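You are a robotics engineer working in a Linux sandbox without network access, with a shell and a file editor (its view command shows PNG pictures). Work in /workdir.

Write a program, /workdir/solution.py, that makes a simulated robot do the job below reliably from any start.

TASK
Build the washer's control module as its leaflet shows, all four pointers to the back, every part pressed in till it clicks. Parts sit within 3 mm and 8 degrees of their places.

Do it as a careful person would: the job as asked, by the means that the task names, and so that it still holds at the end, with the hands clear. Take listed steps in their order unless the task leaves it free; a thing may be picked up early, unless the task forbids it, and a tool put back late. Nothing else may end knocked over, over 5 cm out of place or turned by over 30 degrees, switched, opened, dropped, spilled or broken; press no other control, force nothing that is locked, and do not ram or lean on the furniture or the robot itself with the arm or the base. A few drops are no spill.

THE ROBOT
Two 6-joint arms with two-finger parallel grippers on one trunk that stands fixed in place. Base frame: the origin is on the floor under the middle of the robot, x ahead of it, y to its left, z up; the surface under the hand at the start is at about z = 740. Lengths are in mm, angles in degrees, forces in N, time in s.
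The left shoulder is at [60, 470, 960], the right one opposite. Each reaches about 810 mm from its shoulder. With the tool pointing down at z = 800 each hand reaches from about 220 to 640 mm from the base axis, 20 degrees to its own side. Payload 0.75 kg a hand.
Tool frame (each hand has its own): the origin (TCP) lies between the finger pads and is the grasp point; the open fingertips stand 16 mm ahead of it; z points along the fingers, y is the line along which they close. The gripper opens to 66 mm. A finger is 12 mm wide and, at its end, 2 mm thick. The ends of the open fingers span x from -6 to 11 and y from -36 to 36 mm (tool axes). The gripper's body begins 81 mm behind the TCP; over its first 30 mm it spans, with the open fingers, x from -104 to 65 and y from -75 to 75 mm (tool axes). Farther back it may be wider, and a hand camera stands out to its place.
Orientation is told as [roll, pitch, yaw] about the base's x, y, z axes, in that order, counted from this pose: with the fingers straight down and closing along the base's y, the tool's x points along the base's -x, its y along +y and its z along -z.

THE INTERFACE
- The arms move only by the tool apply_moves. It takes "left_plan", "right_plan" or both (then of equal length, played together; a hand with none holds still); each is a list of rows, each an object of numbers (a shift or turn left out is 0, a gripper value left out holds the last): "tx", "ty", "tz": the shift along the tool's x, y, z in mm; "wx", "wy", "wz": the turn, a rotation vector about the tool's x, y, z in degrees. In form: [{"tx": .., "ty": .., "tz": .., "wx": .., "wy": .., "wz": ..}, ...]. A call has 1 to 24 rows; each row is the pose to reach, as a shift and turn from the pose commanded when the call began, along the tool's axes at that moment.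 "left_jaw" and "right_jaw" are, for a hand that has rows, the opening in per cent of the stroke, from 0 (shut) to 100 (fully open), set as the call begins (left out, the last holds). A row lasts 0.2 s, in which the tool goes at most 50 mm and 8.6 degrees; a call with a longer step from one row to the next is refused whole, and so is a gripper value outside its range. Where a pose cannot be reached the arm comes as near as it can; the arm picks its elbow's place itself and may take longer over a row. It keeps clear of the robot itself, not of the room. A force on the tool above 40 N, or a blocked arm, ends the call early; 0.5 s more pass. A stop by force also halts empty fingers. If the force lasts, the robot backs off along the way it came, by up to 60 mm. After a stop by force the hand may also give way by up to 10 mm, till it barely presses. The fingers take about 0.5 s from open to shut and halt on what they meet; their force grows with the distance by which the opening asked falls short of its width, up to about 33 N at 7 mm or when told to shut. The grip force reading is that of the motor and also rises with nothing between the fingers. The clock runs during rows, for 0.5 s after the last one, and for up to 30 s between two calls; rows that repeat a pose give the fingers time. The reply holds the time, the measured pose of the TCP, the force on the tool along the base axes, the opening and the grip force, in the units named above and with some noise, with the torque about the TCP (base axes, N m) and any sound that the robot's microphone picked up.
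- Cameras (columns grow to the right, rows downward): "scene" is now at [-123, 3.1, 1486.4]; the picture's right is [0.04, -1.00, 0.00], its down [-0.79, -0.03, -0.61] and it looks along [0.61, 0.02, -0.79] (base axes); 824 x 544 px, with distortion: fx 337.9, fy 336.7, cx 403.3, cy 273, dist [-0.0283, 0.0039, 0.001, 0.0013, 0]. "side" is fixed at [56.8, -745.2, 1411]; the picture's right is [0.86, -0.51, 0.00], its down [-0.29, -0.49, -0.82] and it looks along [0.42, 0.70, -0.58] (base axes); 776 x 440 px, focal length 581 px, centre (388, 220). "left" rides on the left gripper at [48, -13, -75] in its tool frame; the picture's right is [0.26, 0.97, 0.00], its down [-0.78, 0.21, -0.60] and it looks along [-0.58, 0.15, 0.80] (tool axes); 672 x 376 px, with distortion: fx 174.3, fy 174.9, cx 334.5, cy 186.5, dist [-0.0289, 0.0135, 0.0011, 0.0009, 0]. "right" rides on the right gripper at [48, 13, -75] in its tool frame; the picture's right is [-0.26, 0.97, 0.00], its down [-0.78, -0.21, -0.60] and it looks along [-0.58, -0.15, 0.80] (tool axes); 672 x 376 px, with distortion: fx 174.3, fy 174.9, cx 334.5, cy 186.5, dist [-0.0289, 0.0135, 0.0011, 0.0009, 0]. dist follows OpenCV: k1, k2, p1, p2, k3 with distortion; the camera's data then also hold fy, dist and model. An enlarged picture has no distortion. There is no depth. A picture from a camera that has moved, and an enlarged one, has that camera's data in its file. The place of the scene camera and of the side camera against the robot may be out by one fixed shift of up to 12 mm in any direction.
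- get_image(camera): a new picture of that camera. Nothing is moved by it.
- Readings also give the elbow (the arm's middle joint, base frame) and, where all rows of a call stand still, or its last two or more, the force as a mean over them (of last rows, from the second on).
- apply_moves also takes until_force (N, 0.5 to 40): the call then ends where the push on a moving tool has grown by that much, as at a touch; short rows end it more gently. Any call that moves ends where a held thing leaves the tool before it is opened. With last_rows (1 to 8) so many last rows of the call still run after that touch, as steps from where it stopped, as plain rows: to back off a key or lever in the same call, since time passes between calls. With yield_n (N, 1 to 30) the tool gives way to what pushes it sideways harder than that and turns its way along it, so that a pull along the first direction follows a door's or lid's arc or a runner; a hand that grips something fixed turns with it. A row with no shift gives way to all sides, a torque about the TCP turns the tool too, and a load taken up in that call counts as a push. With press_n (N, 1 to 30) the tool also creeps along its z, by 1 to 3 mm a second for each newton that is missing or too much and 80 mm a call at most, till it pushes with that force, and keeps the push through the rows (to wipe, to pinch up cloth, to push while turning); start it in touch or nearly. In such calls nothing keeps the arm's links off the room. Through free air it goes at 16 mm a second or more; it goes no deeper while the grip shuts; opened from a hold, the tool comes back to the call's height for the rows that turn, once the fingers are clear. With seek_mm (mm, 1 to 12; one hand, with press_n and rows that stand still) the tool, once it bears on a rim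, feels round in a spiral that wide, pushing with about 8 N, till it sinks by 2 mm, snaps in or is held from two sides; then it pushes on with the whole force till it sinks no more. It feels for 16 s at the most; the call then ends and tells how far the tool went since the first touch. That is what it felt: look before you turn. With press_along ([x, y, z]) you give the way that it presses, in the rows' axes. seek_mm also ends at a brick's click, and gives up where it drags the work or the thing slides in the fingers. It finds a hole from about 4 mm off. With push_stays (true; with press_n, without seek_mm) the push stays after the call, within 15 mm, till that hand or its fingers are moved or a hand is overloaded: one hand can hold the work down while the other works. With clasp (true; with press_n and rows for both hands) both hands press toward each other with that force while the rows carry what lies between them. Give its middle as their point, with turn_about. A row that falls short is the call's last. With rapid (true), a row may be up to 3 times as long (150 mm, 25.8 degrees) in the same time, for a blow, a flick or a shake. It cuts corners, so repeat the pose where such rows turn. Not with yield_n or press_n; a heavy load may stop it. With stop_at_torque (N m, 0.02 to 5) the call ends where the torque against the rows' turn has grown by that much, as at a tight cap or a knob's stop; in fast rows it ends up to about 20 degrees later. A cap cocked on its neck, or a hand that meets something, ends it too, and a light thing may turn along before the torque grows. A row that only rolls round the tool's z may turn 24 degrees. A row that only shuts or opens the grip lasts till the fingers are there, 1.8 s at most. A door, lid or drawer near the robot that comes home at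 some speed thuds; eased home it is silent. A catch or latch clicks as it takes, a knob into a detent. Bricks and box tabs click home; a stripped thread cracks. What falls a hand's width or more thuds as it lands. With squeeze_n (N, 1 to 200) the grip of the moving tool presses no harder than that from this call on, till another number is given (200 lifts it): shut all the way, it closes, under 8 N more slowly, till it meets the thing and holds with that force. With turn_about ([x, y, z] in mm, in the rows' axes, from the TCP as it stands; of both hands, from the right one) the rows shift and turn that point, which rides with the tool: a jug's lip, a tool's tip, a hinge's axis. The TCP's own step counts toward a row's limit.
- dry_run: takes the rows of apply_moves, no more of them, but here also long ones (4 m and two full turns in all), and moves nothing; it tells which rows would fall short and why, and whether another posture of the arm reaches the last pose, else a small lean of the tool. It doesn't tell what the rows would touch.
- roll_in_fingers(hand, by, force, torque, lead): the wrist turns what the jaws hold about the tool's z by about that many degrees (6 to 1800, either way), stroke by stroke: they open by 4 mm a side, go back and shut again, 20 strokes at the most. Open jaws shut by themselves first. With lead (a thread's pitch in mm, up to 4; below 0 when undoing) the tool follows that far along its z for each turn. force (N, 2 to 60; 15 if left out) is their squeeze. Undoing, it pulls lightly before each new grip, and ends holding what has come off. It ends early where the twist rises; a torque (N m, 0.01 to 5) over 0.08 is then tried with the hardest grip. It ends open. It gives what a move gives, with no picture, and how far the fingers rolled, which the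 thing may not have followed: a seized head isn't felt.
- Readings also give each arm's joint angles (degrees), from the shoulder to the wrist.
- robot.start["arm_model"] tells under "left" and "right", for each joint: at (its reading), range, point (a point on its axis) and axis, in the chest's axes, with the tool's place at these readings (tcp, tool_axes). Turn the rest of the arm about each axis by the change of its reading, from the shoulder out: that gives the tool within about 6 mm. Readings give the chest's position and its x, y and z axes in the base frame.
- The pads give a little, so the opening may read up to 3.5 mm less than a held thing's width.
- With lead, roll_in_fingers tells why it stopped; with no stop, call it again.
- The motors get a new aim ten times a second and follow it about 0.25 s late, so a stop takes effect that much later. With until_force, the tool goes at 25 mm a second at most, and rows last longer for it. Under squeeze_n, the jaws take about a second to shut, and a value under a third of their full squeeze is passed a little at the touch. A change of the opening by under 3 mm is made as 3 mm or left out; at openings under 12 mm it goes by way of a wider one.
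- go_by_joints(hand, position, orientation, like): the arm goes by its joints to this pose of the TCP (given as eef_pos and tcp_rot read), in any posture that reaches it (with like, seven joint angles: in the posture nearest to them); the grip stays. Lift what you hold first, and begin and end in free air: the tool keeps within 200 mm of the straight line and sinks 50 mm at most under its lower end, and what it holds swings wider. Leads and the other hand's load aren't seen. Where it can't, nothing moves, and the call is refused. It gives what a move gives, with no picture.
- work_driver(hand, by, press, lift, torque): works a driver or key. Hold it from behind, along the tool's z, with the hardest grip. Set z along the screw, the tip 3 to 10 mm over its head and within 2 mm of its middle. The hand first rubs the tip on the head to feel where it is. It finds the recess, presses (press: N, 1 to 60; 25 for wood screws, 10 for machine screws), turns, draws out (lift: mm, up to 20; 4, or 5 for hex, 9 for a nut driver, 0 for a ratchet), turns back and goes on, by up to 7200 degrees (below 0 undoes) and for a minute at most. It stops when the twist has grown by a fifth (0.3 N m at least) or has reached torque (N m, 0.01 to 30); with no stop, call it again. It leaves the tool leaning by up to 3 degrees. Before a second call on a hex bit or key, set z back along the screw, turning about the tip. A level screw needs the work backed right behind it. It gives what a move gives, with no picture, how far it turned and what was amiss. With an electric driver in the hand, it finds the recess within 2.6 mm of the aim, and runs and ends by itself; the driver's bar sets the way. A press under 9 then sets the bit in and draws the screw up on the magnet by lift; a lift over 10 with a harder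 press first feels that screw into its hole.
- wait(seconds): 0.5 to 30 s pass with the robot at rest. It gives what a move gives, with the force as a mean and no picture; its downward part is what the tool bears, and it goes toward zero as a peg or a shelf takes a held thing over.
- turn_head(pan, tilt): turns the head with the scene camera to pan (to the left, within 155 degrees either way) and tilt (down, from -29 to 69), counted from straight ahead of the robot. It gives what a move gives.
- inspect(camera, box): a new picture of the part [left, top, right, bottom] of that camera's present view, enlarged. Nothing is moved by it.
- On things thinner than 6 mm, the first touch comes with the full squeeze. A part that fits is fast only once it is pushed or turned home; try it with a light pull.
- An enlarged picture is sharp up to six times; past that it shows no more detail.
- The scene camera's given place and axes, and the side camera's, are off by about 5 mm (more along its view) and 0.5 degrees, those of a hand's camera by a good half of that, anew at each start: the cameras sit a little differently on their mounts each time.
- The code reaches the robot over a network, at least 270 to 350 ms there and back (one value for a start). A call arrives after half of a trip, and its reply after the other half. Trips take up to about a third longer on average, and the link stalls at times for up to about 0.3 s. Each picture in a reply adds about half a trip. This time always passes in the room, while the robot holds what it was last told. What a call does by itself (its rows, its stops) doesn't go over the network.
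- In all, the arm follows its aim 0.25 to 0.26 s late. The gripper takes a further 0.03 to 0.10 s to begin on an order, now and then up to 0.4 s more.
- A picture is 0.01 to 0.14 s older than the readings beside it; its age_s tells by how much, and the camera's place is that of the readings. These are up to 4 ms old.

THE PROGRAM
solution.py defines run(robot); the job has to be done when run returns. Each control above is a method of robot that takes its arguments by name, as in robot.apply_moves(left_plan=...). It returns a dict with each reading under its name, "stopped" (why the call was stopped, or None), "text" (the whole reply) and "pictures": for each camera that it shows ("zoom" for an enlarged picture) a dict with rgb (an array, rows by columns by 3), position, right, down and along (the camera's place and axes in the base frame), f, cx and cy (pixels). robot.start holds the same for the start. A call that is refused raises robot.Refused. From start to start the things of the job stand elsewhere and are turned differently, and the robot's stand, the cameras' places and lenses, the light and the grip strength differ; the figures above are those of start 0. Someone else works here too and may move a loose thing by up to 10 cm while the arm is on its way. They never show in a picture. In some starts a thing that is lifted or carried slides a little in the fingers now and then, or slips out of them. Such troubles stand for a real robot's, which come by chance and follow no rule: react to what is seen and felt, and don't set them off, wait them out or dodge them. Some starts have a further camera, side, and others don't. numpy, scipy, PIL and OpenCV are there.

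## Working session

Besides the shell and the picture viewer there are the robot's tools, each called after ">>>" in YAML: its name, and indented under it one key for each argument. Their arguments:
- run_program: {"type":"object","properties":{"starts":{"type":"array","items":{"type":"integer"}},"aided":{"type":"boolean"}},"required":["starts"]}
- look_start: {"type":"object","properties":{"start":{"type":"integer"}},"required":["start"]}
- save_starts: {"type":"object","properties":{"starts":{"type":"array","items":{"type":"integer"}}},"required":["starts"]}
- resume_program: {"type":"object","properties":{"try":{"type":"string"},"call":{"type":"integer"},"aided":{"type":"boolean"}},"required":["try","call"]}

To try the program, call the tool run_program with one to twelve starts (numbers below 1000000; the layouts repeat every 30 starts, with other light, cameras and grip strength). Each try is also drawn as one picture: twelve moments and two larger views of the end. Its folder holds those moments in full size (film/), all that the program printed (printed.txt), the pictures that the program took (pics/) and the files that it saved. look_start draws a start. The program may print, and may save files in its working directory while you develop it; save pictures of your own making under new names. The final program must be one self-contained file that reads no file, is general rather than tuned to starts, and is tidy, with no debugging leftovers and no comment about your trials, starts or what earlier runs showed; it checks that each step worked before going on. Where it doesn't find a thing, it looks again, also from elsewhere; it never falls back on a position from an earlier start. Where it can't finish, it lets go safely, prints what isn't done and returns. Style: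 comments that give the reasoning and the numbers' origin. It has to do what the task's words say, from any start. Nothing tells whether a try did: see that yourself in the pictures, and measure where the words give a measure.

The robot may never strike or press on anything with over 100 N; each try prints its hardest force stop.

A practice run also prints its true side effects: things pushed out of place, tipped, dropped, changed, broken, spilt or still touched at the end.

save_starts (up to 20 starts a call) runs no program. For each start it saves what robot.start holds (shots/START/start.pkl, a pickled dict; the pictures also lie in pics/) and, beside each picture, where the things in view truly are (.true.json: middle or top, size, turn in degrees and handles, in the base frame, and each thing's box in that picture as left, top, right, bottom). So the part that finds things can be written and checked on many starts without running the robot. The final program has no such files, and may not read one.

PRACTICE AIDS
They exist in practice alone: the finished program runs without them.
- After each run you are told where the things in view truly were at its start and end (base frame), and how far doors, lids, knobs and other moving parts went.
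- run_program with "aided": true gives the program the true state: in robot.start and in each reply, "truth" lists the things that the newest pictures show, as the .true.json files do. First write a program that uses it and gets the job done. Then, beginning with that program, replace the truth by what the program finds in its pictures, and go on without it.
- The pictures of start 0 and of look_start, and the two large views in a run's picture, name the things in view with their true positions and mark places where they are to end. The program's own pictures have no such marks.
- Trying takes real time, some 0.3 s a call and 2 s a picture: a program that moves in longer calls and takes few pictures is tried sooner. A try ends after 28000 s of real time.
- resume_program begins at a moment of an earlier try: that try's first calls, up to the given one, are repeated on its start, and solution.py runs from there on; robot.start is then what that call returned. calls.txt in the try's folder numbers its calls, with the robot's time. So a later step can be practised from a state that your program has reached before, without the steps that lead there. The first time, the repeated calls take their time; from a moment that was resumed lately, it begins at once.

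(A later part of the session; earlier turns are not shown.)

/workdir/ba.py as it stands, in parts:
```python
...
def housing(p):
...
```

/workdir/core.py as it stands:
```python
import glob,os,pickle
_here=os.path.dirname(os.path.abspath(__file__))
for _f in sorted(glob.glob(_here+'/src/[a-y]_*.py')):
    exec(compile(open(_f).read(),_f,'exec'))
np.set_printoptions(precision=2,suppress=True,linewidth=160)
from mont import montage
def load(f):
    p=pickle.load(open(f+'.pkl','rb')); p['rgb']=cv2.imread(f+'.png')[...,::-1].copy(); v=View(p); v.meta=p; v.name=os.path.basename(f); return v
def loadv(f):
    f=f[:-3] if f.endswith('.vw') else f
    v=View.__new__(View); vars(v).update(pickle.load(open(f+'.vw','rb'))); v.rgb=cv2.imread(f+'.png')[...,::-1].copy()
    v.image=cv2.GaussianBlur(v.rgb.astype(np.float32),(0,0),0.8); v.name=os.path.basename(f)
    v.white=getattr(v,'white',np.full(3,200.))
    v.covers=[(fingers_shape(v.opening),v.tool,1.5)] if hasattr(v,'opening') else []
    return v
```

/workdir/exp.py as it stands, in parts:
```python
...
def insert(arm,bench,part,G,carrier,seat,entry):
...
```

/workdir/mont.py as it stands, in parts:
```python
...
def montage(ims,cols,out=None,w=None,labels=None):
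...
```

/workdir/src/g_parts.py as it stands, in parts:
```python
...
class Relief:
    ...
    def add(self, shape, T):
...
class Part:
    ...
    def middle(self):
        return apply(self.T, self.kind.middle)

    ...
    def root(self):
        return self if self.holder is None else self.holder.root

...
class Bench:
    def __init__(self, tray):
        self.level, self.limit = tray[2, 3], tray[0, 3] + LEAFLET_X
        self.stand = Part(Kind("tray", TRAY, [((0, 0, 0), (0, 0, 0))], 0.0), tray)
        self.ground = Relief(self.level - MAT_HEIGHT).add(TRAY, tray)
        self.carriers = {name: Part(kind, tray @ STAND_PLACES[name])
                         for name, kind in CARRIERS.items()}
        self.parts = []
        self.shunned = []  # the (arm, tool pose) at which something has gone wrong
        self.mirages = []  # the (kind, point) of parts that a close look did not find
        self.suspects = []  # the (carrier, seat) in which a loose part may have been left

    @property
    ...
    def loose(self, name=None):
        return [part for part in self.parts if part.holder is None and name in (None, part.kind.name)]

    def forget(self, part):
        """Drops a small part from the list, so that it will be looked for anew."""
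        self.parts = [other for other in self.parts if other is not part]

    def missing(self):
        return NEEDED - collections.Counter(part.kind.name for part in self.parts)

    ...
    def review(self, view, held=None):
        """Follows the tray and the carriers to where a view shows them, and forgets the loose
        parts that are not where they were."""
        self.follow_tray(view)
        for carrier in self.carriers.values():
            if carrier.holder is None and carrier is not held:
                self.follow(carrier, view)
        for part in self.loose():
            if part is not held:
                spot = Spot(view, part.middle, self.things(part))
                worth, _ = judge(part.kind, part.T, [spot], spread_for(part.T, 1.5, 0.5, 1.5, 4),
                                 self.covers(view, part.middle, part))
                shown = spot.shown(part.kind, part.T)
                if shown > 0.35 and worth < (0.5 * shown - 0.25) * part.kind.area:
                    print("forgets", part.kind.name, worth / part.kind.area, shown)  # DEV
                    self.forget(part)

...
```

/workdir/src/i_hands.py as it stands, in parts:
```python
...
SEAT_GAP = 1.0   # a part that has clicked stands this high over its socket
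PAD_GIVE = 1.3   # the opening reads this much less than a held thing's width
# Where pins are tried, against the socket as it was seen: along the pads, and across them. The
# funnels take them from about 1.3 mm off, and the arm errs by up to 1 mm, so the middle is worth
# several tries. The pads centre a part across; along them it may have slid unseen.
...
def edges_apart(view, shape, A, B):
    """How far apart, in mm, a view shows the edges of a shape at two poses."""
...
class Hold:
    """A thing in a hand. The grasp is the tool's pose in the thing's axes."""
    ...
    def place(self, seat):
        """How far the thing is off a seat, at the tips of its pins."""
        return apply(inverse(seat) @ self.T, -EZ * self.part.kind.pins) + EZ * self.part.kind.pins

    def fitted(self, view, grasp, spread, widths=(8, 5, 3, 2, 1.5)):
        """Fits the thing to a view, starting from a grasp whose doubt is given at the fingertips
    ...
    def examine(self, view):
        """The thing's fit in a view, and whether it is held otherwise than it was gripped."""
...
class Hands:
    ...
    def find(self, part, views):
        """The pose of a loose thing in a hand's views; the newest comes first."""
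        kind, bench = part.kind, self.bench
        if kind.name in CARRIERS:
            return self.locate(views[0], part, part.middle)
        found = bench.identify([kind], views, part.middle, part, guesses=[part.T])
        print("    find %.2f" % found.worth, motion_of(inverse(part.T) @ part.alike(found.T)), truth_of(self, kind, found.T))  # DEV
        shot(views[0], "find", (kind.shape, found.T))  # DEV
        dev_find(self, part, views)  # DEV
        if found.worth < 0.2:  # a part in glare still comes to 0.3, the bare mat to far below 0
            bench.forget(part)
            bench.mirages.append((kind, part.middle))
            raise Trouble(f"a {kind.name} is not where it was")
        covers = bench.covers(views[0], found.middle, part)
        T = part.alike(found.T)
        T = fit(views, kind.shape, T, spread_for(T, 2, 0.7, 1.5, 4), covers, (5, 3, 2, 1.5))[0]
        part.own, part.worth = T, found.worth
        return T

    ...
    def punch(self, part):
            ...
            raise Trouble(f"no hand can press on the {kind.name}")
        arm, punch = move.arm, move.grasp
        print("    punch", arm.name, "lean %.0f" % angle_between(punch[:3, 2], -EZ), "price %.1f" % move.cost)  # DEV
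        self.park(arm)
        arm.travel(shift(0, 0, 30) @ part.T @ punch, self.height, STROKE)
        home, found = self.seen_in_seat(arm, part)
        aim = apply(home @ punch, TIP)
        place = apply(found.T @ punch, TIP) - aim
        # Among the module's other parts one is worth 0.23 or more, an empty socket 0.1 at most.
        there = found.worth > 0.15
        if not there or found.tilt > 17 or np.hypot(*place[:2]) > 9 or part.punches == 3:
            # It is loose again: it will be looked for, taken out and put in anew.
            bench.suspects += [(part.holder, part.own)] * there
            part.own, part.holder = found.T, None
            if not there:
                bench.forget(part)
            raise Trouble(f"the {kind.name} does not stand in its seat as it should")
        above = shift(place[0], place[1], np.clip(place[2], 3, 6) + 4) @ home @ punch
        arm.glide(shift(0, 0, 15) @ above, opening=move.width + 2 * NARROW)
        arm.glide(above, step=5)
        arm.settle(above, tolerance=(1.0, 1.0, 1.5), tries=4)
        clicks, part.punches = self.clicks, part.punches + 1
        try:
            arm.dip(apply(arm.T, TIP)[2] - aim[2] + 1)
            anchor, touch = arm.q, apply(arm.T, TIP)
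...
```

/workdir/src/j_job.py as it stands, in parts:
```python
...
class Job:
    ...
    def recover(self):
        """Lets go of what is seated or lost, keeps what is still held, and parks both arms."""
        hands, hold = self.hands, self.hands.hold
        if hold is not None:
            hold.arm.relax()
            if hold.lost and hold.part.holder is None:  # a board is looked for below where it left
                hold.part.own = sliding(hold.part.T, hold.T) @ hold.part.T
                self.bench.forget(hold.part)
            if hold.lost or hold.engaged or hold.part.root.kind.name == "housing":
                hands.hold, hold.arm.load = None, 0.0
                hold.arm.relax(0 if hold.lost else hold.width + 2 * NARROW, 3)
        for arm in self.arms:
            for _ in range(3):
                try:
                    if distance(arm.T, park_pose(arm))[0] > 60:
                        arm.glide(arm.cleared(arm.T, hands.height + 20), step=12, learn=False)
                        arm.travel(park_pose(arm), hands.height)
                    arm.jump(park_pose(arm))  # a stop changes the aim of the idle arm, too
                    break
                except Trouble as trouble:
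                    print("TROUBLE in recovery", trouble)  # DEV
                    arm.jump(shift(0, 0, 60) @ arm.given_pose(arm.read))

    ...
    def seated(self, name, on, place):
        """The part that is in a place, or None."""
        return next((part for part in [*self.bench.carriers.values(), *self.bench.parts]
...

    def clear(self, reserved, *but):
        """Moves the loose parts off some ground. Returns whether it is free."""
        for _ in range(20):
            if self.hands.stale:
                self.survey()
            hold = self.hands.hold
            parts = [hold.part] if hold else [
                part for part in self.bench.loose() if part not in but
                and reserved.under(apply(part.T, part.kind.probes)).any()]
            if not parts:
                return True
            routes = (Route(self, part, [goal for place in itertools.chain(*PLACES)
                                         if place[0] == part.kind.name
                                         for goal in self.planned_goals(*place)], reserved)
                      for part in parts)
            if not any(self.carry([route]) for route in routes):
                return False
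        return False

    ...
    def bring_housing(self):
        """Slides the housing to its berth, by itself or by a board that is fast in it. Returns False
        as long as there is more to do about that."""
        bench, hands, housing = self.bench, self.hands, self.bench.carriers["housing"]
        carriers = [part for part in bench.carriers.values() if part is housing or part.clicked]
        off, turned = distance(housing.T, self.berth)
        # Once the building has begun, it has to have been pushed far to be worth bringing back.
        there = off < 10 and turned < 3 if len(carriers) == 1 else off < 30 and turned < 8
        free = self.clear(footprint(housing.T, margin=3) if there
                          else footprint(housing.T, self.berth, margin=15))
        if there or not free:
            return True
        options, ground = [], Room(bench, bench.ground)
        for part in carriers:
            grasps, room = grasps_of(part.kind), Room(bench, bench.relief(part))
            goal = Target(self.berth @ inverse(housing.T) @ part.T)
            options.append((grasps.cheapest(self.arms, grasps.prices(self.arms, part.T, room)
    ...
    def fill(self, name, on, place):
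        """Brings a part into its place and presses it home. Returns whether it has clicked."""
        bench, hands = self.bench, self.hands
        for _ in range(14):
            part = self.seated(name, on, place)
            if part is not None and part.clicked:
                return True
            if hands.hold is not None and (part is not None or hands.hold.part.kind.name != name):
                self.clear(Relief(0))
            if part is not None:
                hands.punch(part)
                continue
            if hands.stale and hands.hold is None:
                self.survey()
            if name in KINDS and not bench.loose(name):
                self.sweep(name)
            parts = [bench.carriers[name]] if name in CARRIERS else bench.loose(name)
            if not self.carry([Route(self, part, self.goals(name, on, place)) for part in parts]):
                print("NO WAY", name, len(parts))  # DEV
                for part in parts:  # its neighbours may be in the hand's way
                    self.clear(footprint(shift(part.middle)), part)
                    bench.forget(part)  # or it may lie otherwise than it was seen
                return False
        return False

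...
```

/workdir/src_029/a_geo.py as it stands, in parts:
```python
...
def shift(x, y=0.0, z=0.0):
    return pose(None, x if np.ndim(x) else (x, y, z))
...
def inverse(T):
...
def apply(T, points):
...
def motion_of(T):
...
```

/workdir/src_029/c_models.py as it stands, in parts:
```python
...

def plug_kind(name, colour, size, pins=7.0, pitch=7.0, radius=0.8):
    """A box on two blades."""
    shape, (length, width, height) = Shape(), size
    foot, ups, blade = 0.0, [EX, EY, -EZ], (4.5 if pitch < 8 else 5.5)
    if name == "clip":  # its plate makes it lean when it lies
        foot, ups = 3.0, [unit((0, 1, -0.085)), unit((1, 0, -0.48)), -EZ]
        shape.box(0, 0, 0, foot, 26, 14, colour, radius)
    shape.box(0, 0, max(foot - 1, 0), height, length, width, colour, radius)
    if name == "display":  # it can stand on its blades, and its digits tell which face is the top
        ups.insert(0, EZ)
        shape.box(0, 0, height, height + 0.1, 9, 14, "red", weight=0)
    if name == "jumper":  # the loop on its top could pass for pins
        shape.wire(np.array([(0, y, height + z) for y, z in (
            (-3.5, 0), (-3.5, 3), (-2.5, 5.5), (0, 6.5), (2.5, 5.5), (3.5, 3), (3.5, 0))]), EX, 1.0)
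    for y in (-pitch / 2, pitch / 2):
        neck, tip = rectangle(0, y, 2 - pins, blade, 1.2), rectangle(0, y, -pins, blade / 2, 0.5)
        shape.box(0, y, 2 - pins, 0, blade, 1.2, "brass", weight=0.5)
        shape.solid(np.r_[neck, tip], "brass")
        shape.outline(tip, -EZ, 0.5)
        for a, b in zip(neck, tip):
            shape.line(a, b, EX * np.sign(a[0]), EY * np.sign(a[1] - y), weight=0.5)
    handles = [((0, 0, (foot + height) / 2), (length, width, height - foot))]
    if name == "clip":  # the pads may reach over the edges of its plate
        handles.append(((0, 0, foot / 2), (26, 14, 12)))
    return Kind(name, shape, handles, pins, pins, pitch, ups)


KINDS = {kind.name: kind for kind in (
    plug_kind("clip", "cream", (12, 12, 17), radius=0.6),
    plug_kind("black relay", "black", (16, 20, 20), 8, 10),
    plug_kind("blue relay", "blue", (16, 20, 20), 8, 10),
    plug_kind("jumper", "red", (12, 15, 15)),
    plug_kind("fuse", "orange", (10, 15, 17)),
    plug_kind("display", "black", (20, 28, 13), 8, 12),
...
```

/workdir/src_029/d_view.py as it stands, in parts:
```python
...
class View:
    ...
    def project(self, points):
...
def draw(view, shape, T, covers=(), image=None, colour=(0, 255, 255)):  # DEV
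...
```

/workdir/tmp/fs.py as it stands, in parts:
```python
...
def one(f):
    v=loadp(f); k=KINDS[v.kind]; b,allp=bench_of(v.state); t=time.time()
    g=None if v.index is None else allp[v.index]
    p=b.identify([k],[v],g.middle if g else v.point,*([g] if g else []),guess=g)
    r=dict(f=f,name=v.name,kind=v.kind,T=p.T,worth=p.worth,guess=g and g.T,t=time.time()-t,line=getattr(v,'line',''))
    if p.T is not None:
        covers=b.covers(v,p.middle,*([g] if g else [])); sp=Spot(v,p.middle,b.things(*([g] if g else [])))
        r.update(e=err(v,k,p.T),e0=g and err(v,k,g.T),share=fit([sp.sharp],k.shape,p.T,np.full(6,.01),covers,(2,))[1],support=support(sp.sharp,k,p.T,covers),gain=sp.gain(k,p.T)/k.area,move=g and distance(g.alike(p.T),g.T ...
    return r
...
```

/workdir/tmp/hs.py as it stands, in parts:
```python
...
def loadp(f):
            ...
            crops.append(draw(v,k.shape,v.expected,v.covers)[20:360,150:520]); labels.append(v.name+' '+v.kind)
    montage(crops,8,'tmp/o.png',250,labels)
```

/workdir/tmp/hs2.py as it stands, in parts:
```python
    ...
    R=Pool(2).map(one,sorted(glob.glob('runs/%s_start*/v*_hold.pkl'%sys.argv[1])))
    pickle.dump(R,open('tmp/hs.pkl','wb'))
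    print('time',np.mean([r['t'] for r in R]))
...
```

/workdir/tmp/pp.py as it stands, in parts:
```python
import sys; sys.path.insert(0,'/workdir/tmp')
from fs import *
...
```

```bash
cd /workdir && python - <<'EOF'
def sub(f,a,b):
    s=open(f).read(); assert s.count(a)==1,(f,a[:50],s.count(a)); open(f,'w').write(s.replace(a,b))
g='src/g_parts.py'; h='src/i_hands.py'; j='src/j_job.py'
sub(g,'''        self.shunned = []  # the (arm, tool pose) at which something has gone wrong
        self.mirages = []  # the (kind, point) of parts that a close look did not find
        self.suspects = []  # the (carrier, seat) in which a loose part may have been left
''','''        self.shunned = []      # the (arm, tool pose) at which something has gone wrong
        self.mirages = []      # the (kind, point) of parts that a close look did not find
        self.suspects = set()  # the (carrier, x, y) of seats in which a part was last seen askew
''')
sub(g,'''        for part in self.loose():
            if part is not held:
''','''        for part in self.loose():
            # From afar, a part that stands on a socket is hard to tell from the module's own.
            if part is not held and part.middle[2] < self.level + 28:
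''')
sub(h,'''        # Among the module's other parts one is worth 0.23 or more, an empty socket 0.1 at most.
        there = found.worth > 0.15
        if not there or found.tilt > 17 or np.hypot(*place[:2]) > 9 or part.punches == 3:
            # It is loose again: it will be looked for, taken out and put in anew.
            bench.suspects += [(part.holder, part.own)] * there
            part.own, part.holder = found.T, None
            if not there:
                bench.forget(part)
''','''        if found.worth < PRESENT or found.tilt > 17 or np.hypot(*place[:2]) > 9 or part.punches == 3:
            # It is loose again: it will be looked for, taken out and put in anew.
            if found.worth < PRESENT:
                bench.forget(part)
            else:
                bench.suspects.add((part.holder, *part.own[:2, 3].round()))
            part.own, part.holder = found.T, None
''')
sub(h,'''        if found.worth < 0.2:  # a part in glare still comes to 0.3, the bare mat to far below 0
''','''        if found.worth < PRESENT:
''')
sub(h,'''PAD_GIVE = 1.3   # the opening reads this much less than a held thing's width
''','''PAD_GIVE = 1.3   # the opening reads this much less than a held thing's width
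PRESENT = 0.15   # from close by a part is worth more, even in glare; an empty place is worth less
''')
sub(j,'''            part = self.seated(name, on, place)
            if part is not None and part.clicked:
''','''            part = self.seated(name, on, place) or self.presumed(name, on, place)
            if part is not None and part.clicked:
''')
sub(j,'''    def clear(self, reserved, *but):''','''    def presumed(self, name, on, place):
        """A missing part is first looked for in the seat where it stood askew: no other one may be
        pushed in on top of it."""
        bench, seat = self.bench, (self.bench.carriers[on], *place[:2])
        if seat not in bench.suspects or not bench.missing()[name]:
            return None
        bench.suspects.remove(seat)
        bench.parts.append(Part(KINDS[name], shift(place) @ shift(0, 0, SEAT_GAP)))
        bench.parts[-1].holder = bench.carriers[on]
        return bench.parts[-1]

    def clear(self, reserved, *but):''')
sub(j,'''        there = off < 10 and turned < 3 if len(carriers) == 1 else off < 30 and turned < 8
''','''        there = off < 10 and turned < 3 if len(carriers) == 1 \\
            else off < 30 and turned < 8 and housing.tilt < 1.5
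''')
sub(j,'''            if hold.lost or hold.engaged or hold.part.root.kind.name == "housing":
''','''            elif hold.engaged and hold.part.holder is None:
                hold.part.own = hold.T
            if hold.lost or hold.engaged or hold.part.root.kind.name == "housing":
''')
EOF
sed -i 's/\*(\[g\] if g else \[\]),guess=g)/*([g] if g else []),guesses=[g.T] if g else ())/' tmp/fs.py; ./mk.sh && (OMP_NUM_THREADS=1 timeout 560 python tmp/hs2.py 030 | cut -c1-130)
```

```text
time 0.457618561227813
11/0494 black relay SLID exp 0.5 -1 -> 6.0 84 share 0.90 w 48 lead 3 flip 3 move 14.1 90
11/0524 black relay SLID exp 14.1 86 -> 10.7 86 share 0.69 w -41 lead 37 flip -13 move 4.7 61
11/0526 black relay SLID exp 6.8 57 -> 6.6 57 share 0.98 w -2 lead 31 flip -9 move 5.3 32
11/0528 black relay  exp 8.5 89 -> 8.8 89 share 0.99 w 49 lead -17 flip -21 move 0.3 0
11/0551 black relay SLID exp 4.3 176 -> 5.9 176 share 0.72 w 8 lead 29 flip -0 move 3.4 1
11/0553 black relay SLID exp 2.7 2 -> 4.3 18 share 0.71 w 13 lead 7 flip -8 move 4.1 16
11/0556 black relay SLID exp 3.2 -28 -> 7.4 -27 share 0.72 w 9 lead 25 flip -5 move 5.7 1
11/0573 black relay SLID exp 2.8 -26 -> 3.9 -14 share 0.72 w 5 lead 16 flip -6 move 2.3 13
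11/1215 fuse SLID exp 1.9 -4 -> 2.2 2 share 0.78 w 14 lead 3 flip -14 move 0.9 6
12/0535 black relay SLID exp 3.3 -14 -> 1.4 0 share 0.79 w 23 lead 4 flip -3 move 4.8 15
12/1035 knob  exp 5.7 1 -> 5.5 1 share 0.88 w 59 lead 12 flip -99 move 0.8 1
12/1038 knob  exp 4.9 -1 -> 4.7 -1 share 0.88 w 57 lead 2 flip -99 move 0.8 1
12/1049 knob SLID exp 4.1 -8 -> 2.6 0 share 0.96 w 9 lead 51 flip -99 move 1.0 8
14/0601 fuse SLID exp 1.1 -3 -> 4.5 1 share 0.90 w 24 lead 0 flip -10 move 3.3 4
15/0396 blue relay SLID exp 4.0 -2 -> 1.3 -1 share 0.98 w 6 lead 35 flip -9 move 2.8 2
15/0873 knob  exp 5.3 -2 -> 5.1 -1 share 0.83 w 54 lead 8 flip -99 move 0.8 2
16/0536 black relay SLID exp 3.9 -6 -> 0.4 -1 share 0.99 w 41 lead 10 flip -33 move 4.2 6
16/0637 fuse SLID exp 3.1 1 -> 2.5 16 share 0.85 w 5 lead 6 flip -9 move 0.4 15
16/0709 fuse SLID exp 2.1 -2 -> 2.8 -13 share 0.85 w 10 lead 3 flip -10 move 1.9 17
17/0300 clip SLID exp 2.9 1 -> 0.6 0 share 0.87 w 8 lead 70 flip -11 move 2.7 2
17/0302 clip SLID exp 3.2 0 -> 1.3 0 share 0.86 w -20 lead 93 flip -7 move 3.8 2
17/0610 fuse SLID exp 1.1 -1 -> 1.1 12 share 0.93 w 26 lead 6 flip -25 move 0.6 13
17/0629 fuse  exp 1.3 1 -> 1.6 2 share 0.50 w 3 lead 8 flip 3 move 0.5 0
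4/0154 housing SLID exp nan nan -> nan nan share 0.91 w 273 lead 411 flip -99 move 3.2 1
4/0408 blue relay SLID exp 1.4 -6 -> 0.7 1 share 0.89 w 39 lead 0 flip -14 move 1.3 7
8/0485 blue relay SLID exp 6.6 -28 -> 0.5 0 share 0.92 w -12 lead 44 flip -8 move 9.5 29
8/0737 black relay SLID exp 0.6 -5 -> 5.4 85 share 0.82 w 28 lead 1 flip 1 move 13.9 90
8/0754 black relay SLID exp 5.7 9 -> 2.4 9 share 0.86 w 42 lead 12 flip 12 move 14.5 91
8/0774 knob board SLID exp nan nan -> nan nan share 0.91 w 59 lead 524 flip -99 move 1.5 5
8/0776 knob board SLID exp nan nan -> nan nan share 0.61 w 6 lead 126 flip -99 move 3.9 14
8/0798 black relay  exp 13.3 1 -> 13.0 1 share 0.95 w 55 lead -12 flip -17 move 0.7 0
8/0802 black relay  exp 10.2 -1 -> 9.4 -1 share 0.99 w 60 lead -13 flip -17 move 1.0 1
8/0816 black relay  exp 11.2 -1 -> 11.3 -1 share 0.98 w 60 lead -15 flip -16 move 0.5 1
8/0914 black relay  exp 11.3 1 -> 11.2 1 share 0.94 w 77 lead -14 flip -42 move 0.4 0
8/0917 black relay  exp 6.7 0 -> 7.2 0 share 0.91 w 76 lead -15 flip -45 move 0.5 0
8/0930 black relay SLID exp 5.6 -14 -> 8.0 1 share 0.88 w -5 lead 44 flip 3 move 7.8 18
8/1096 black relay  exp 10.5 88 -> 10.6 88 share 0.70 w 25 lead 11 flip -2 move 0.2 0
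8/1099 black relay  exp 15.1 89 -> 15.0 89 share 0.66 w 20 lead 14 flip -1 move 0.2 0
8/1120 black relay SLID exp 13.1 177 -> 12.9 2 share 0.98 w 38 lead 5 flip 5 move 18.5 179
8/1123 black relay SLID exp 14.7 3 -> 12.3 3 share 1.00 w 20 lead 25 flip -6 move 4.9 0
8/1139 black relay  exp 12.3 -1 -> 12.4 1 share 0.92 w 62 lead -14 flip -25 move 1.3 2
8/1142 black relay  exp 7.8 -1 -> 7.7 0 share 0.91 w 60 lead -12 flip -23 move 0.6 1
8/1156 black relay  exp 8.1 -0 -> 8.1 0 share 0.92 w 59 lead -12 flip -23 move 0.2 0
8/1190 black relay  exp 8.7 -9 -> 8.6 -7 share 0.86 w 48 lead -4 flip -11 move 1.2 3
8/1224 black relay SLID exp 8.5 -13 -> 7.7 -10 share 0.91 w 35 lead 6 flip -11 move 4.1 3
8/1226 black relay SLID exp 8.6 -12 -> 7.7 -9 share 0.93 w 19 lead 25 flip -13 move 3.8 3
8/1240 black relay  exp 9.4 -15 -> 9.5 -13 share 0.76 w 37 lead -2 flip -15 move 0.9 2
8/1242 black relay SLID exp 9.5 -9 -> 8.6 -11 share 0.91 w 20 lead 21 flip -14 move 3.5 4
8/1256 black relay SLID exp 9.4 -14 -> 8.7 -15 share 0.93 w 20 lead 20 flip -17 move 4.4 2
8/1258 black relay SLID exp 9.5 -18 -> 8.6 -19 share 0.93 w 16 lead 24 flip -7 move 5.3 2
8/1260 black relay SLID exp 11.2 -18 -> 10.2 -12 share 0.90 w 24 lead 12 flip -13 move 2.5 6
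8/1284 black relay SLID exp 9.2 1 -> 9.5 -1 share 1.00 w 25 lead 14 flip -7 move 1.2 3
8/1286 black relay  exp 8.2 1 -> 8.1 1 share 0.78 w 31 lead 3 flip -12 move 0.3 0
8/1300 black relay  exp 7.7 -0 -> 7.6 1 share 0.75 w 28 lead 7 flip -11 move 0.5 1
8/1334 black relay  exp 7.8 0 -> 7.6 2 share 0.86 w 38 lead 1 flip -14 move 0.8 2
9/0571 fuse SLID exp 0.9 1 -> 1.7 2 share 0.94 w 13 lead 1 flip -14 move 2.3 5
```

```bash
cd /workdir && cat > tmp/v3.py <<'EOF'
import sys; sys.path.insert(0,'/workdir/tmp')
from hs import *
R={r['name']:r for r in pickle.load(open('tmp/hs.pkl','rb'))}
crops=[];labels=[]
for n in sys.argv[1:]:
    r=R[n]; v=loadp(r['f']); k=KINDS[v.kind]
    h=Hold(None,Part(k,None),inverse(v.expected)@v.tool,10); F,slid=h.examine(v); plain=h.others[0]
    u,w=v.project(apply(F.T,k.middle)).astype(int); sl=np.s_[max(w-110,0):w+110,max(u-110,0):u+110]
    crops+= [v.rgb[...,::-1][sl],draw(v,k.shape,plain.T,v.covers)[sl],draw(v,k.shape,F.T,v.covers)[sl]]; labels+=[n,'plain %.0f %.2f'%(plain.support,plain.share),'found %.0f %.2f'%(F.support,F.share)]
    print(n,motion_of(inverse(plain.T)@F.T),edges_apart(v,k.shape,plain.T,F.T))
montage(crops,3,'tmp/o.png',380,labels)
EOF
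python tmp/v3.py 16/0637 16/0709 17/0610
```

```text
16/0637 [-0.01 -0.01  0.08 14.46  0.53 -1.02] 1.673566614276561
16/0709 [ 0.07  1.68  1.1  16.43  0.39 -0.31] 1.8222528301355743
17/0610 [  0.55  -0.08   0.35   0.01 -13.29   0.34] 0.8377433901384682
```

View /workdir/tmp/o.png

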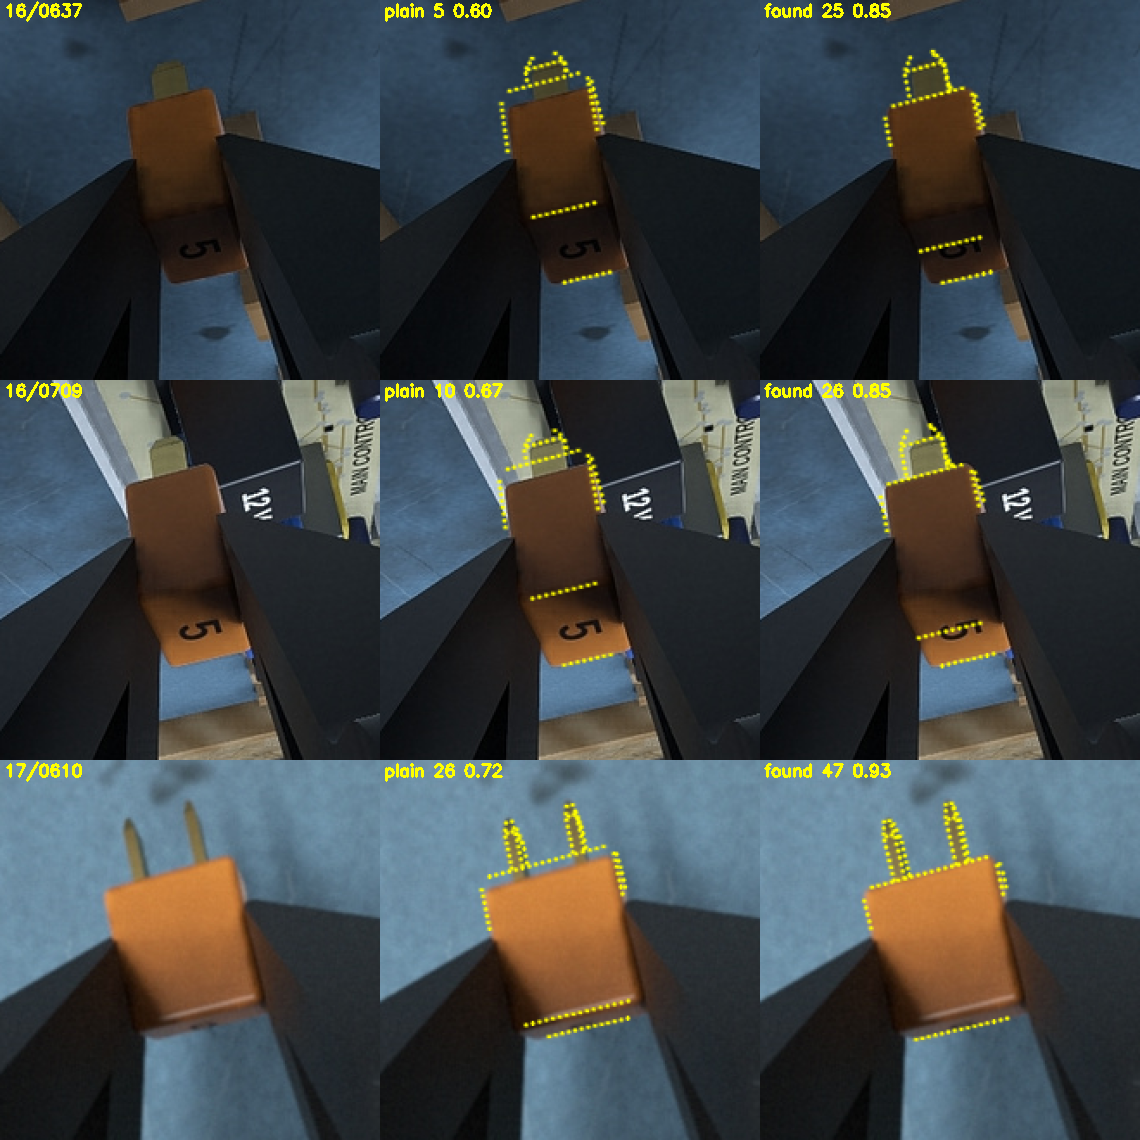

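```bash
cd /workdir && python - <<'EOF'
import json,glob
T=[t for f in sorted(glob.glob('shots/1/pics/*.true.json')) for t in json.load(open(f))['things']]
seen=set()
for t in T:
    if t['name'] not in seen: seen.add(t['name']); print(t['name'],t['size'],t.get('tilt'))
EOF
cat > tmp/dim.py <<'EOF'
import sys,time; sys.path.insert(0,'/workdir/tmp')
from hs import *
cv2.setNumThreads(1)
SPEC={"clip":("cream",(12,12,17),7.,7.,.6),"black relay":("black",(16,20,20),8,10,.8),"blue relay":("blue",(16,20,20),8,10,.8),"jumper":("red",(12,15,15),7,7,.8),"fuse":("orange",(10,15,17),7,7,.8),"display":("black",(20,28,13),8,12,.8),"green key":("green",(13,18,11),7,7,1.8),"yellow key":("yellow",(13,18,11),7,7,1.8)}
R=pickle.load(open('tmp/hs.pkl','rb'))
def one(name):
    col,size,pins,pitch,rad=SPEC[name]
    V=[loadp(r['f']) for r in R if r['kind']==name and not r['name'].startswith(('8/','11/')) and not(r['e0'][0]>3.5) and not abs(r['e0'][1])>4][:24]
    out=[]
    def score(size,pins):
        k=plug_kind(name,col,size,pins,pitch,rad); s=[]
        for v in V:
            h=Hold(None,Part(k,None),inverse(v.expected)@v.tool,10)
            s.append(max(h.fitted(v,shift(0,0,z)@h.expected,(1.5,1,1.5,1,2,1)).support for z in (0,-1,1)))
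        return np.mean(s)
    for d in (-2,-1.5,-1,-.5,0,.5,1):
        out.append('  h%+.1f: '%d+' '.join('%.1f'%score((size[0],size[1],size[2]+d),pins+p) for p in (-1,0,.5,1,1.5,2)))
    return name+' %d\n'%len(V)+'\n'.join(out)
if __name__=='__main__':
    from multiprocessing import Pool
    for o in Pool(2).map(one,sys.argv[1:]): print(o)
EOF
OMP_NUM_THREADS=1 timeout 560 python tmp/dim.py fuse jumper "blue relay" display "green key" clip
```

```text
nylon clip [14.0, 26.0, 24.0] 94
main circuit board [176.0, 54.0, 24.0] 0
knob circuit board [176.0, 54.0, 22.0] 0
black relay [20.0, 16.0, 28.0] 90
blue relay [20.0, 16.0, 28.0] 90
jumper plug [15.0, 12.0, 22.0] 90
plug-in fuse [15.0, 10.0, 24.0] 90
cycle dial [38.0, 38.0, 19.0] 0
option knob [21.0, 21.0, 19.0] 0
display module [28.0, 20.0, 21.0] 0
green key [18.0, 13.0, 18.0] 90
fuse 24
  h-2.0: 29.0 29.4 29.8 30.3 31.2 30.7
  h-1.5: 32.4 33.0 33.4 33.9 34.7 34.8
  h-1.0: 32.8 33.5 33.8 34.3 35.1 35.4
  h-0.5: 32.7 33.2 33.5 34.0 34.9 35.4
  h+0.0: 31.5 32.2 32.8 33.0 33.5 33.7
  h+0.5: 31.7 32.5 32.9 32.0 32.7 33.5
  h+1.0: 31.2 32.0 32.1 32.2 32.1 31.8
jumper 24
  h-2.0: 46.4 47.5 48.4 48.5 49.4 50.4
  h-1.5: 54.0 55.5 56.4 57.5 59.4 58.7
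  h-1.0: 55.0 56.5 57.6 59.0 59.8 59.7
  h-0.5: 53.8 55.1 56.1 57.7 58.5 57.3
  h+0.0: 48.9 50.3 51.1 53.2 52.7 52.1
  h+0.5: 46.8 48.7 49.2 49.4 49.0 48.6
  h+1.0: 46.0 46.7 46.2 46.2 46.1 46.0
blue relay 24
  h-2.0: 45.8 46.3 46.6 46.5 46.5 46.9
  h-1.5: 48.7 49.7 49.8 48.5 48.3 48.4
  h-1.0: 50.1 51.1 51.9 51.8 51.4 50.6
  h-0.5: 54.4 55.4 56.1 56.3 55.7 55.0
  h+0.0: 56.0 57.0 57.7 57.7 57.4 56.7
  h+0.5: 56.3 57.4 58.1 58.0 57.8 57.2
  h+1.0: 55.7 56.4 57.1 57.0 56.6 56.2
display 18
  h-2.0: 69.4 69.4 69.6 69.4 69.3 69.2
  h-1.5: 69.1 69.4 69.8 69.9 69.9 69.3
  h-1.0: 74.8 75.3 75.3 75.7 75.8 75.5
  h-0.5: 80.1 80.7 81.0 81.0 80.9 80.7
  h+0.0: 81.1 81.9 82.1 82.0 82.1 81.7
  h+0.5: 80.7 81.6 81.9 81.9 81.4 81.4
  h+1.0: 79.2 80.3 80.2 80.1 79.8 79.7
green key 23
  h-2.0: 27.2 30.2 31.8 30.9 30.0 29.9
  h-1.5: 30.5 33.5 34.6 34.9 35.1 33.7
  h-1.0: 36.7 40.1 40.9 40.4 39.9 39.1
  h-0.5: 36.8 39.8 40.8 40.4 39.2 38.6
  h+0.0: 35.6 38.9 40.0 38.3 38.1 36.7
  h+0.5: 37.7 41.6 41.6 39.7 39.4 37.4
  h+1.0: 29.8 33.4 32.7 32.9 32.9 29.6
clip 24
  h-2.0: 35.9 39.5 39.1 38.2 37.5 37.6
  h-1.5: 36.4 39.3 40.4 39.1 37.5 37.2
  h-1.0: 41.9 46.1 45.4 44.5 42.7 42.1
  h-0.5: 43.6 47.9 47.3 46.5 45.0 44.9
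  h+0.0: 43.9 48.6 49.3 48.3 46.5 45.9
  h+0.5: 41.6 46.2 47.8 46.9 45.5 44.6
  h+1.0: 38.8 42.5 44.0 44.1 42.5 41.5
```

```bash
cd /workdir && sed -i 's/plug_kind("jumper", "red", (12, 15, 15)),/plug_kind("jumper", "red", (12, 15, 14), 8),/; s/plug_kind("fuse", "orange", (10, 15, 17)),/plug_kind("fuse", "orange", (10, 15, 16), 8),/' src/c_models.py && cat > tmp/dim2.py <<'EOF'
import sys,time; sys.path.insert(0,'/workdir/tmp')
from dim import *
SPEC["jumper"]=("red",(12,15,14),8,7,.8); SPEC["fuse"]=("orange",(10,15,16),8,7,.8)
import inspect as I, core
src=open('src/c_models.py').read(); src=src[src.index('def plug_kind'):src.index('KINDS = {')]
src=src.replace('radius=0.8):','radius=0.8,db=0,dt=0):').replace('(4.5 if pitch < 8 else 5.5)','(4.5 if pitch < 9 else 5.5)+db').replace('blade, 1.2','blade, 1.2+dt')
exec(src)
def one(name):
    col,size,pins,pitch,rad=SPEC[name]
    V=[loadp(r['f']) for r in R if r['kind']==name and not r['name'].startswith(('8/','11/')) and not(r['e0'][0]>3.5) and not abs(r['e0'][1])>4][:24]
    def score(size=size,pins=pins,pitch=pitch,rad=rad,db=0,dt=0):
        k=plug_kind(name,col,size,pins,pitch,rad,db,dt); s=[]
        for v in V:
            h=Hold(None,Part(k,None),inverse(v.expected)@v.tool,10)
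            s.append(max(h.fitted(v,shift(0,0,z)@h.expected,(1.5,1,1.5,1,2,1)).support for z in (0,-1,1)))
        return '%.1f'%np.mean(s)
    D=(-1,-.5,0,.5,1)
    return '\n'.join([name,' x '+' '.join(score(size=np.add(size,(d,0,0))) for d in D),' y '+' '.join(score(size=np.add(size,(0,d,0))) for d in D),' pitch '+' '.join(score(pitch=pitch+d) for d in D),' rad '+' '.join(score(rad=rad+d/2) for d in D),' blade '+' '.join(score(db=d) for d in D),' thick '+' '.join(score(dt=d/2) for d in D)])
if __name__=='__main__':
    from multiprocessing import Pool
    for o in Pool(2).map(one,sys.argv[1:]): print(o)
EOF
OMP_NUM_THREADS=1 timeout 560 python tmp/dim2.py fuse jumper "blue relay" display "green key" clip; sed -n 110,150p src/c_models.py
```

```text
fuse
 x 21.2 30.5 34.3 34.7 31.0
 y 30.9 33.3 34.3 32.2 29.9
 pitch 32.4 32.9 34.3 33.6 32.3
 rad 37.8 36.5 34.3 29.9 27.6
 blade 34.0 34.0 34.3 34.3 34.2
 thick 32.9 33.8 34.3 34.5 34.2
jumper
 x 47.8 54.8 59.0 59.2 55.2
 y 57.0 58.3 59.0 57.8 56.4
 pitch 53.6 56.5 59.0 56.7 54.0
 rad 61.7 60.5 59.0 56.8 53.1
 blade 57.7 58.6 59.0 58.9 58.4
 thick 55.9 57.9 59.0 59.3 57.7
blue relay
 x 49.3 53.7 57.0 57.9 57.3
 y 54.2 57.2 57.0 53.8 52.3
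 pitch 54.2 56.1 57.0 55.3 54.3
 rad 61.6 60.4 57.0 52.2 47.9
 blade 57.0 57.1 57.0 57.0 57.1
 thick 54.9 56.6 57.0 56.9 56.3
display
 x 71.8 79.5 81.9 79.1 74.0
 y 71.1 77.8 81.9 80.9 74.6
 pitch 79.1 80.5 81.9 81.1 79.5
 rad 88.2 86.0 81.9 76.3 70.3
 blade 81.9 81.8 81.9 81.8 81.5
 thick 80.8 81.4 81.9 81.9 81.3
green key
 x 37.7 38.4 38.9 38.2 34.8
 y 37.0 38.1 38.9 39.6 39.9
 pitch 33.6 36.1 38.9 35.2 34.2
 rad 43.6 41.0 38.9 37.7 36.4
 blade 38.3 38.7 38.9 39.1 39.5
 thick 34.5 37.9 38.9 39.2 36.8
clip
 x 45.4 47.5 48.6 47.1 44.5
 y 47.9 47.1 48.6 46.0 44.0
 pitch 46.3 47.4 48.6 49.2 48.9
 rad 49.9 51.9 48.6 45.5 40.2
 blade 43.9 46.5 48.6 46.5 44.1
 thick 48.0 48.2 48.6 49.0 49.0

def add_sockets(shape, carrier, floor):
    for name, on, (x, y, top) in itertools.chain(*STEPS):
        kind = KINDS[name]
        if on == carrier and kind.round:
            shape.box(x, y, 0, 6, 13, 13, "grey", 0.3)
            shape.cone(x, y, 6, 19.1, 3, 3, "grey", 12, (0.5, 0.5))
            shape.cone(x, y, 19.1, 20.3, 3, 1.9, "grey", 12, (0, 1))
        elif on == carrier:
            width = SOCKET_WIDTHS[name.split()[-1]]
            shape.box(x, y, floor, top, width, width, "white" if name == "clip" else kind.colour)
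            for side in (-0.5, 0.5):
                shape.outline(rectangle(x, y + side * kind.pitch, top, width * 0.12 + 4.7, 1.7),
                              weight=0.4)


def housing_shape():
    shape, length, width, floor, rim, wall = Shape(), 144.2, 196.2, 6.2, 11.1, 3.1
    shape.box(0, 0, 0, floor, length - 1, width - 1, "white", weight=0)
    for side in (-1, 1):
        shape.box(side * (length - wall) / 2, 0, 0, rim, wall, width, "white", weight=0)
        shape.box(0, side * (width - wall) / 2, 0, rim, length, wall, "white", weight=0)
        shape.box(side * 37, 92, floor, rim + 0.05, 32, 5.9, "cream" if side > 0 else "green")
        for y in (-62, 0, 62):
            shape.box(side * 37, y, floor, RIB_TOP, 48, 6, "white")
    for z, inset, face, weight in ((rim, 0, EZ, 1), (3.4, 0, -EZ, 0.3),
                                   (rim, 2 * wall, EZ, 1), (floor, 2 * wall, -EZ, 0.5)):
        ring = rectangle(0, 0, z, length - inset, width - inset)
        for k, outward in enumerate((-EY, EX, EY, -EX)):
            shape.line(ring[k], ring[(k + 1) % 4], -outward if inset else outward, face,
                       weight=weight)
    for x, y in ((54, 80), (20, -80), (-54, 80), (-38, -84)):  # the posts for the boards' holes
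        shape.cone(x, y, floor, RIB_TOP, 4.5, 4.5, "white", 16, (0.3, 1))
        shape.cone(x, y, RIB_TOP, 19.8, 2.25, 2.25, "white", 10, (0, 0))
        shape.cone(x, y, 19.8, 22.6, 2.25, 0.3, "white", 10, (0, 0))
    add_sockets(shape, "housing", floor)
    return shape


def board_shape(name):
    shape, main = Shape(), name == "main board"
```

```bash
cd /workdir && ls runs/030_start12 | grep -v "^[sv][0-9]\|^ck" ; ls runs/030_start12/film | head -20; ls runs | tail -5; df -h /workdir | tail -1
```

```text
calls.txt
film
film.png
log.txt
pics
printed.txt
solution.py
00_0s.png
01_75s.png
02_139s.png
03_242s.png
04_381s.png
05_583s.png
06_804s.png
07_1050s.png
08_1298s.png
09_1598s.png
10_1964s.png
11_2373s.png
030_start17
030_start2
030_start4
030_start8
030_start9
/dev/vda        252G  6.7G   75G   9% /
```

View /workdir/runs/030_start12/film.png

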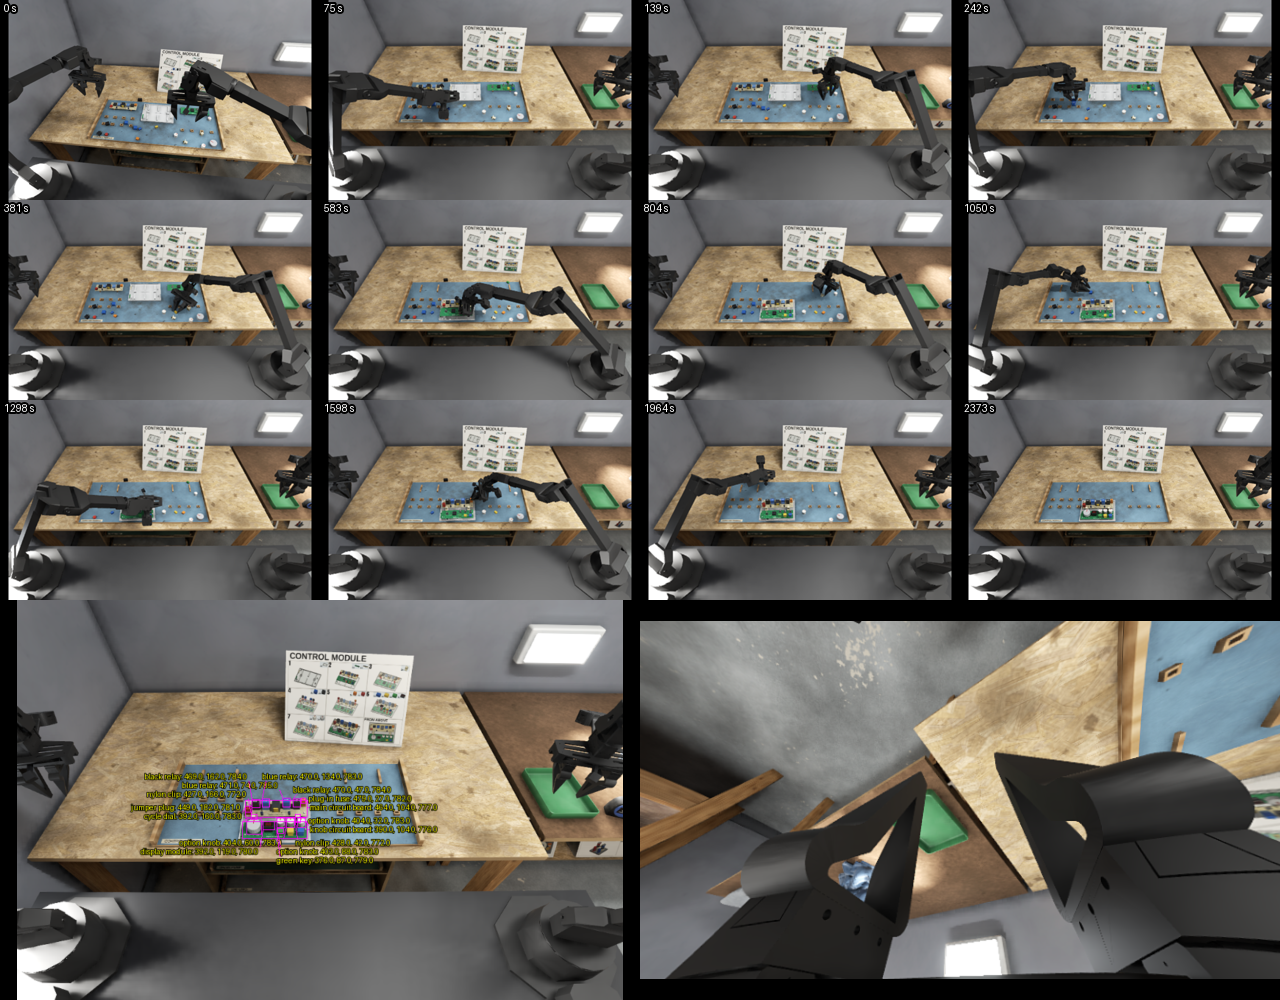

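```bash
cd /workdir && sed -n 1,30p src/a_geo.py; cat mk.sh; sed -n 150,250p src/c_models.py
```

```text
import collections
import functools
import itertools

import cv2
import numpy as np
from scipy.optimize import least_squares
from scipy.spatial import ConvexHull
from scipy.spatial.distance import cdist
from scipy.spatial.transform import Rotation

# ---------------------------------------------------------------------------------------------
# Poses. All are 4 x 4 matrices, in mm; angles are in degrees unless a name says otherwise.
# ---------------------------------------------------------------------------------------------

EX, EY, EZ = np.eye(3)
TOOL_DOWN = np.diag([-1.0, 1.0, -1.0])  # the tool's axes at roll, pitch and yaw 0


def unit(v):
    v = np.asarray(v, float)
    return v / np.maximum(np.linalg.norm(v, axis=-1, keepdims=True), 1e-12)


def rot(vector):
    """The rotation matrix of a rotation vector."""
    return cv2.Rodrigues(np.radians(np.asarray(vector, float)))[0]


def turn_of(matrix):
#!/bin/bash
# experiment build: all src pieces + dev helpers + given experiment file
cat src/[a-y]_*.py xdev.py "$@" > solution.py; python -m py_compile solution.py
    shape, main = Shape(), name == "main board"
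    shape.box(0, 0, -BOARD_THICKNESS, 0, 54, 176, "cream" if main else "green")
    for x, y in ((17, 80), (-17, -80)) if main else ((-17, 80), (-1, -84)):
        shape.outline(circle(x, y, 0, 2.6))
    add_sockets(shape, name, 0)
    if main:  # the transformer with its coil, and two capacitors
        shape.box(0, 0, 0, 22, 26, 22, "black", 0.4)
        shape.box(0, 0, 2.7, 19, 30.4, 12.3, "yellow", 1.5)
        for y in (-40, 40):
            shape.cone(-20.8, y, 0, 9.8, 4, 4, "blue", 12)
    return shape


# The tray's origin is on its mat, in the middle between the rails, where the housing lies.
MAT_BACK, MAT_FRONT, MAT_SIDE, MAT_HEIGHT = 99.0, -217.0, 356.0, 11.0
# The nests in which plugs can stand: the middle of the top, and the pitch of the blades that fit.
NESTS = [((x, y, 9.7 if pitch > 7 else 8.8), pitch) for x, row in (
    (-58.8, {315: 10, 260: 12, 205: 10, 150: 10}),
    (-114.0, {315: 7, 260: 10, 205: 7, 150: 7, -150: 7, -205: 7, -260: 7, -315: 7}))
    for y, pitch in row.items()]
STAND_PLACES = {"main board": shift(36, 230, 10 + BOARD_THICKNESS),
                "knob board": shift(36, -230, 10 + BOARD_THICKNESS), "housing": shift(0.9)}


def tray_shape():
    shape, x, length = Shape(), (MAT_BACK + MAT_FRONT) / 2, MAT_BACK - MAT_FRONT
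    shape.box(x, 0, -MAT_HEIGHT, 0, length + 4, 2 * MAT_SIDE + 4, "mat", weight=0)
    shape.outline(rectangle(x, 0, 0, length + 0.3, 2 * MAT_SIDE - 0.6))
    shape.box(-206, 286, 0, 0.1, 14.5, 120.5, "cream", weight=0)  # the label
    # Seen from the front, this strip along the back edge can hide what lies on the table behind it.
    shape.box(MAT_BACK - 2, 0, -1, 0.05, 8, 2 * MAT_SIDE, "grey", weight=0)
    for side in (-1, 1):
        shape.box(x, side * 364.1, -5, 19.8, length + 3, 12.8, "wood", 1.0)
        for y in (175, 285):
            shape.box(36, side * y, 0, 10, 60, 7.8, "wood")
    for (x, y, top), pitch in NESTS:
        length, width = 14.7 if pitch > 7 else 13.7, pitch + 11.1
        shape.box(x, y, 0, top, length, width, "wood", weight=0.6)
        shape.outline(rectangle(x, y, top, length - 8.2, width - 8.2), weight=0.6)
    return shape


TRAY = tray_shape()
# The boards are taken by the transformer or a socket, the housing by a clip's socket or a rib.
CARRIERS = {kind.name: kind for kind in (
    Kind("housing", housing_shape(), [((0, y, 11.2), (15, 15, 9.8)) for y in (-62, 62)]
         + [((-50, y, 10.1), (22, 6, 7.8)) for y in (-62, 0, 62)], 0.0),
    Kind("main board", board_shape("main board"), [((0, 0, 11), (26, 22, 22))], 8.6),
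    Kind("knob board", board_shape("knob board"), [((2, 16, 5.25), (21, 21, 10.5))]
         + [((-14, y, 4.75), (14.1, 14.1, 9.5)) for y in (-16, -44)], 8.6))}

TIP = np.array([3.0, 0.0, 15.5])  # the middle between the fingers' ends, in the tool's axes
TIP_WIDTH = 10.0


def finger_section(back, opening):
    """The corners of the finger on the +y side, so far back from its end."""
    x = (TIP[0] - TIP_WIDTH / 2 - 0.458 * back, TIP[0] + TIP_WIDTH / 2 + 0.25 * back)
    y = (opening / 2 + 0.08 * back, opening / 2 + 1.3 + 0.49 * back)
    return np.array([(x[i], y[j], TIP[2] - back) for i, j in ((0, 0), (1, 0), (1, 1), (0, 1))])


def fingers_shape(opening):
    shape = Shape()
    near, far, root = (finger_section(back, opening) for back in (0, 60, 0))
    root = far * (1, 1, 0) + (0, 0, -80)
    for side in (-1, 1):
        for a, b in ((near, far), (far, root)):
            shape.solid(np.r_[a, b] * (1, side, 1), "black")
    return shape


# The boxes of the gripper's body: the fingers' rail, the hand camera, the block opposite to it.
HAND_BOXES = (((-38, -77, -102), (30, 77, -78)), ((44, -26, -91), (62, 26, -73)),
              ((-120, -24, -142), (-70, 24, -98)))


def hand_outline():
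    """Points on the shut hand, densest at the fingertips, and which way each moves as it opens."""
    finger, body = [], []
    for back in (0, 2, 4.5, 7, 10, 13, 17, 22, 28, 35, 43, 52, 60):
        section = finger_section(back, 0)
        for a, b in zip(section, np.roll(section, -1, 0)):
            count = int(np.linalg.norm(b - a) / (3.4 + 0.16 * back)) + 1
            finger += list(a + np.arange(count)[:, None] / count * (b - a))
    for low, high in HAND_BOXES:
        xs, ys = (np.linspace(low[k], high[k], int((high[k] - low[k]) / 14) + 2) for k in (0, 1))
        body += [(x, y, high[2]) for x in xs[[0, -1]] for y in ys]
        body += [(x, y, high[2]) for x in xs[1:-1] for y in ys[[0, -1]]]
        body += [(x, y, low[2]) for x in xs[[0, -1]] for y in ys[[0, -1]]]
    sides = np.repeat([1.0, -1.0, 0.0], [len(finger), len(finger), len(body)])
    return np.vstack([finger, np.multiply(finger, (1, -1, 1)), body]), sides


HAND_POINTS, HAND_SIDES = hand_outline()


def hand_points(opening):
    return HAND_POINTS + np.outer(HAND_SIDES, EY) * opening / 2
```

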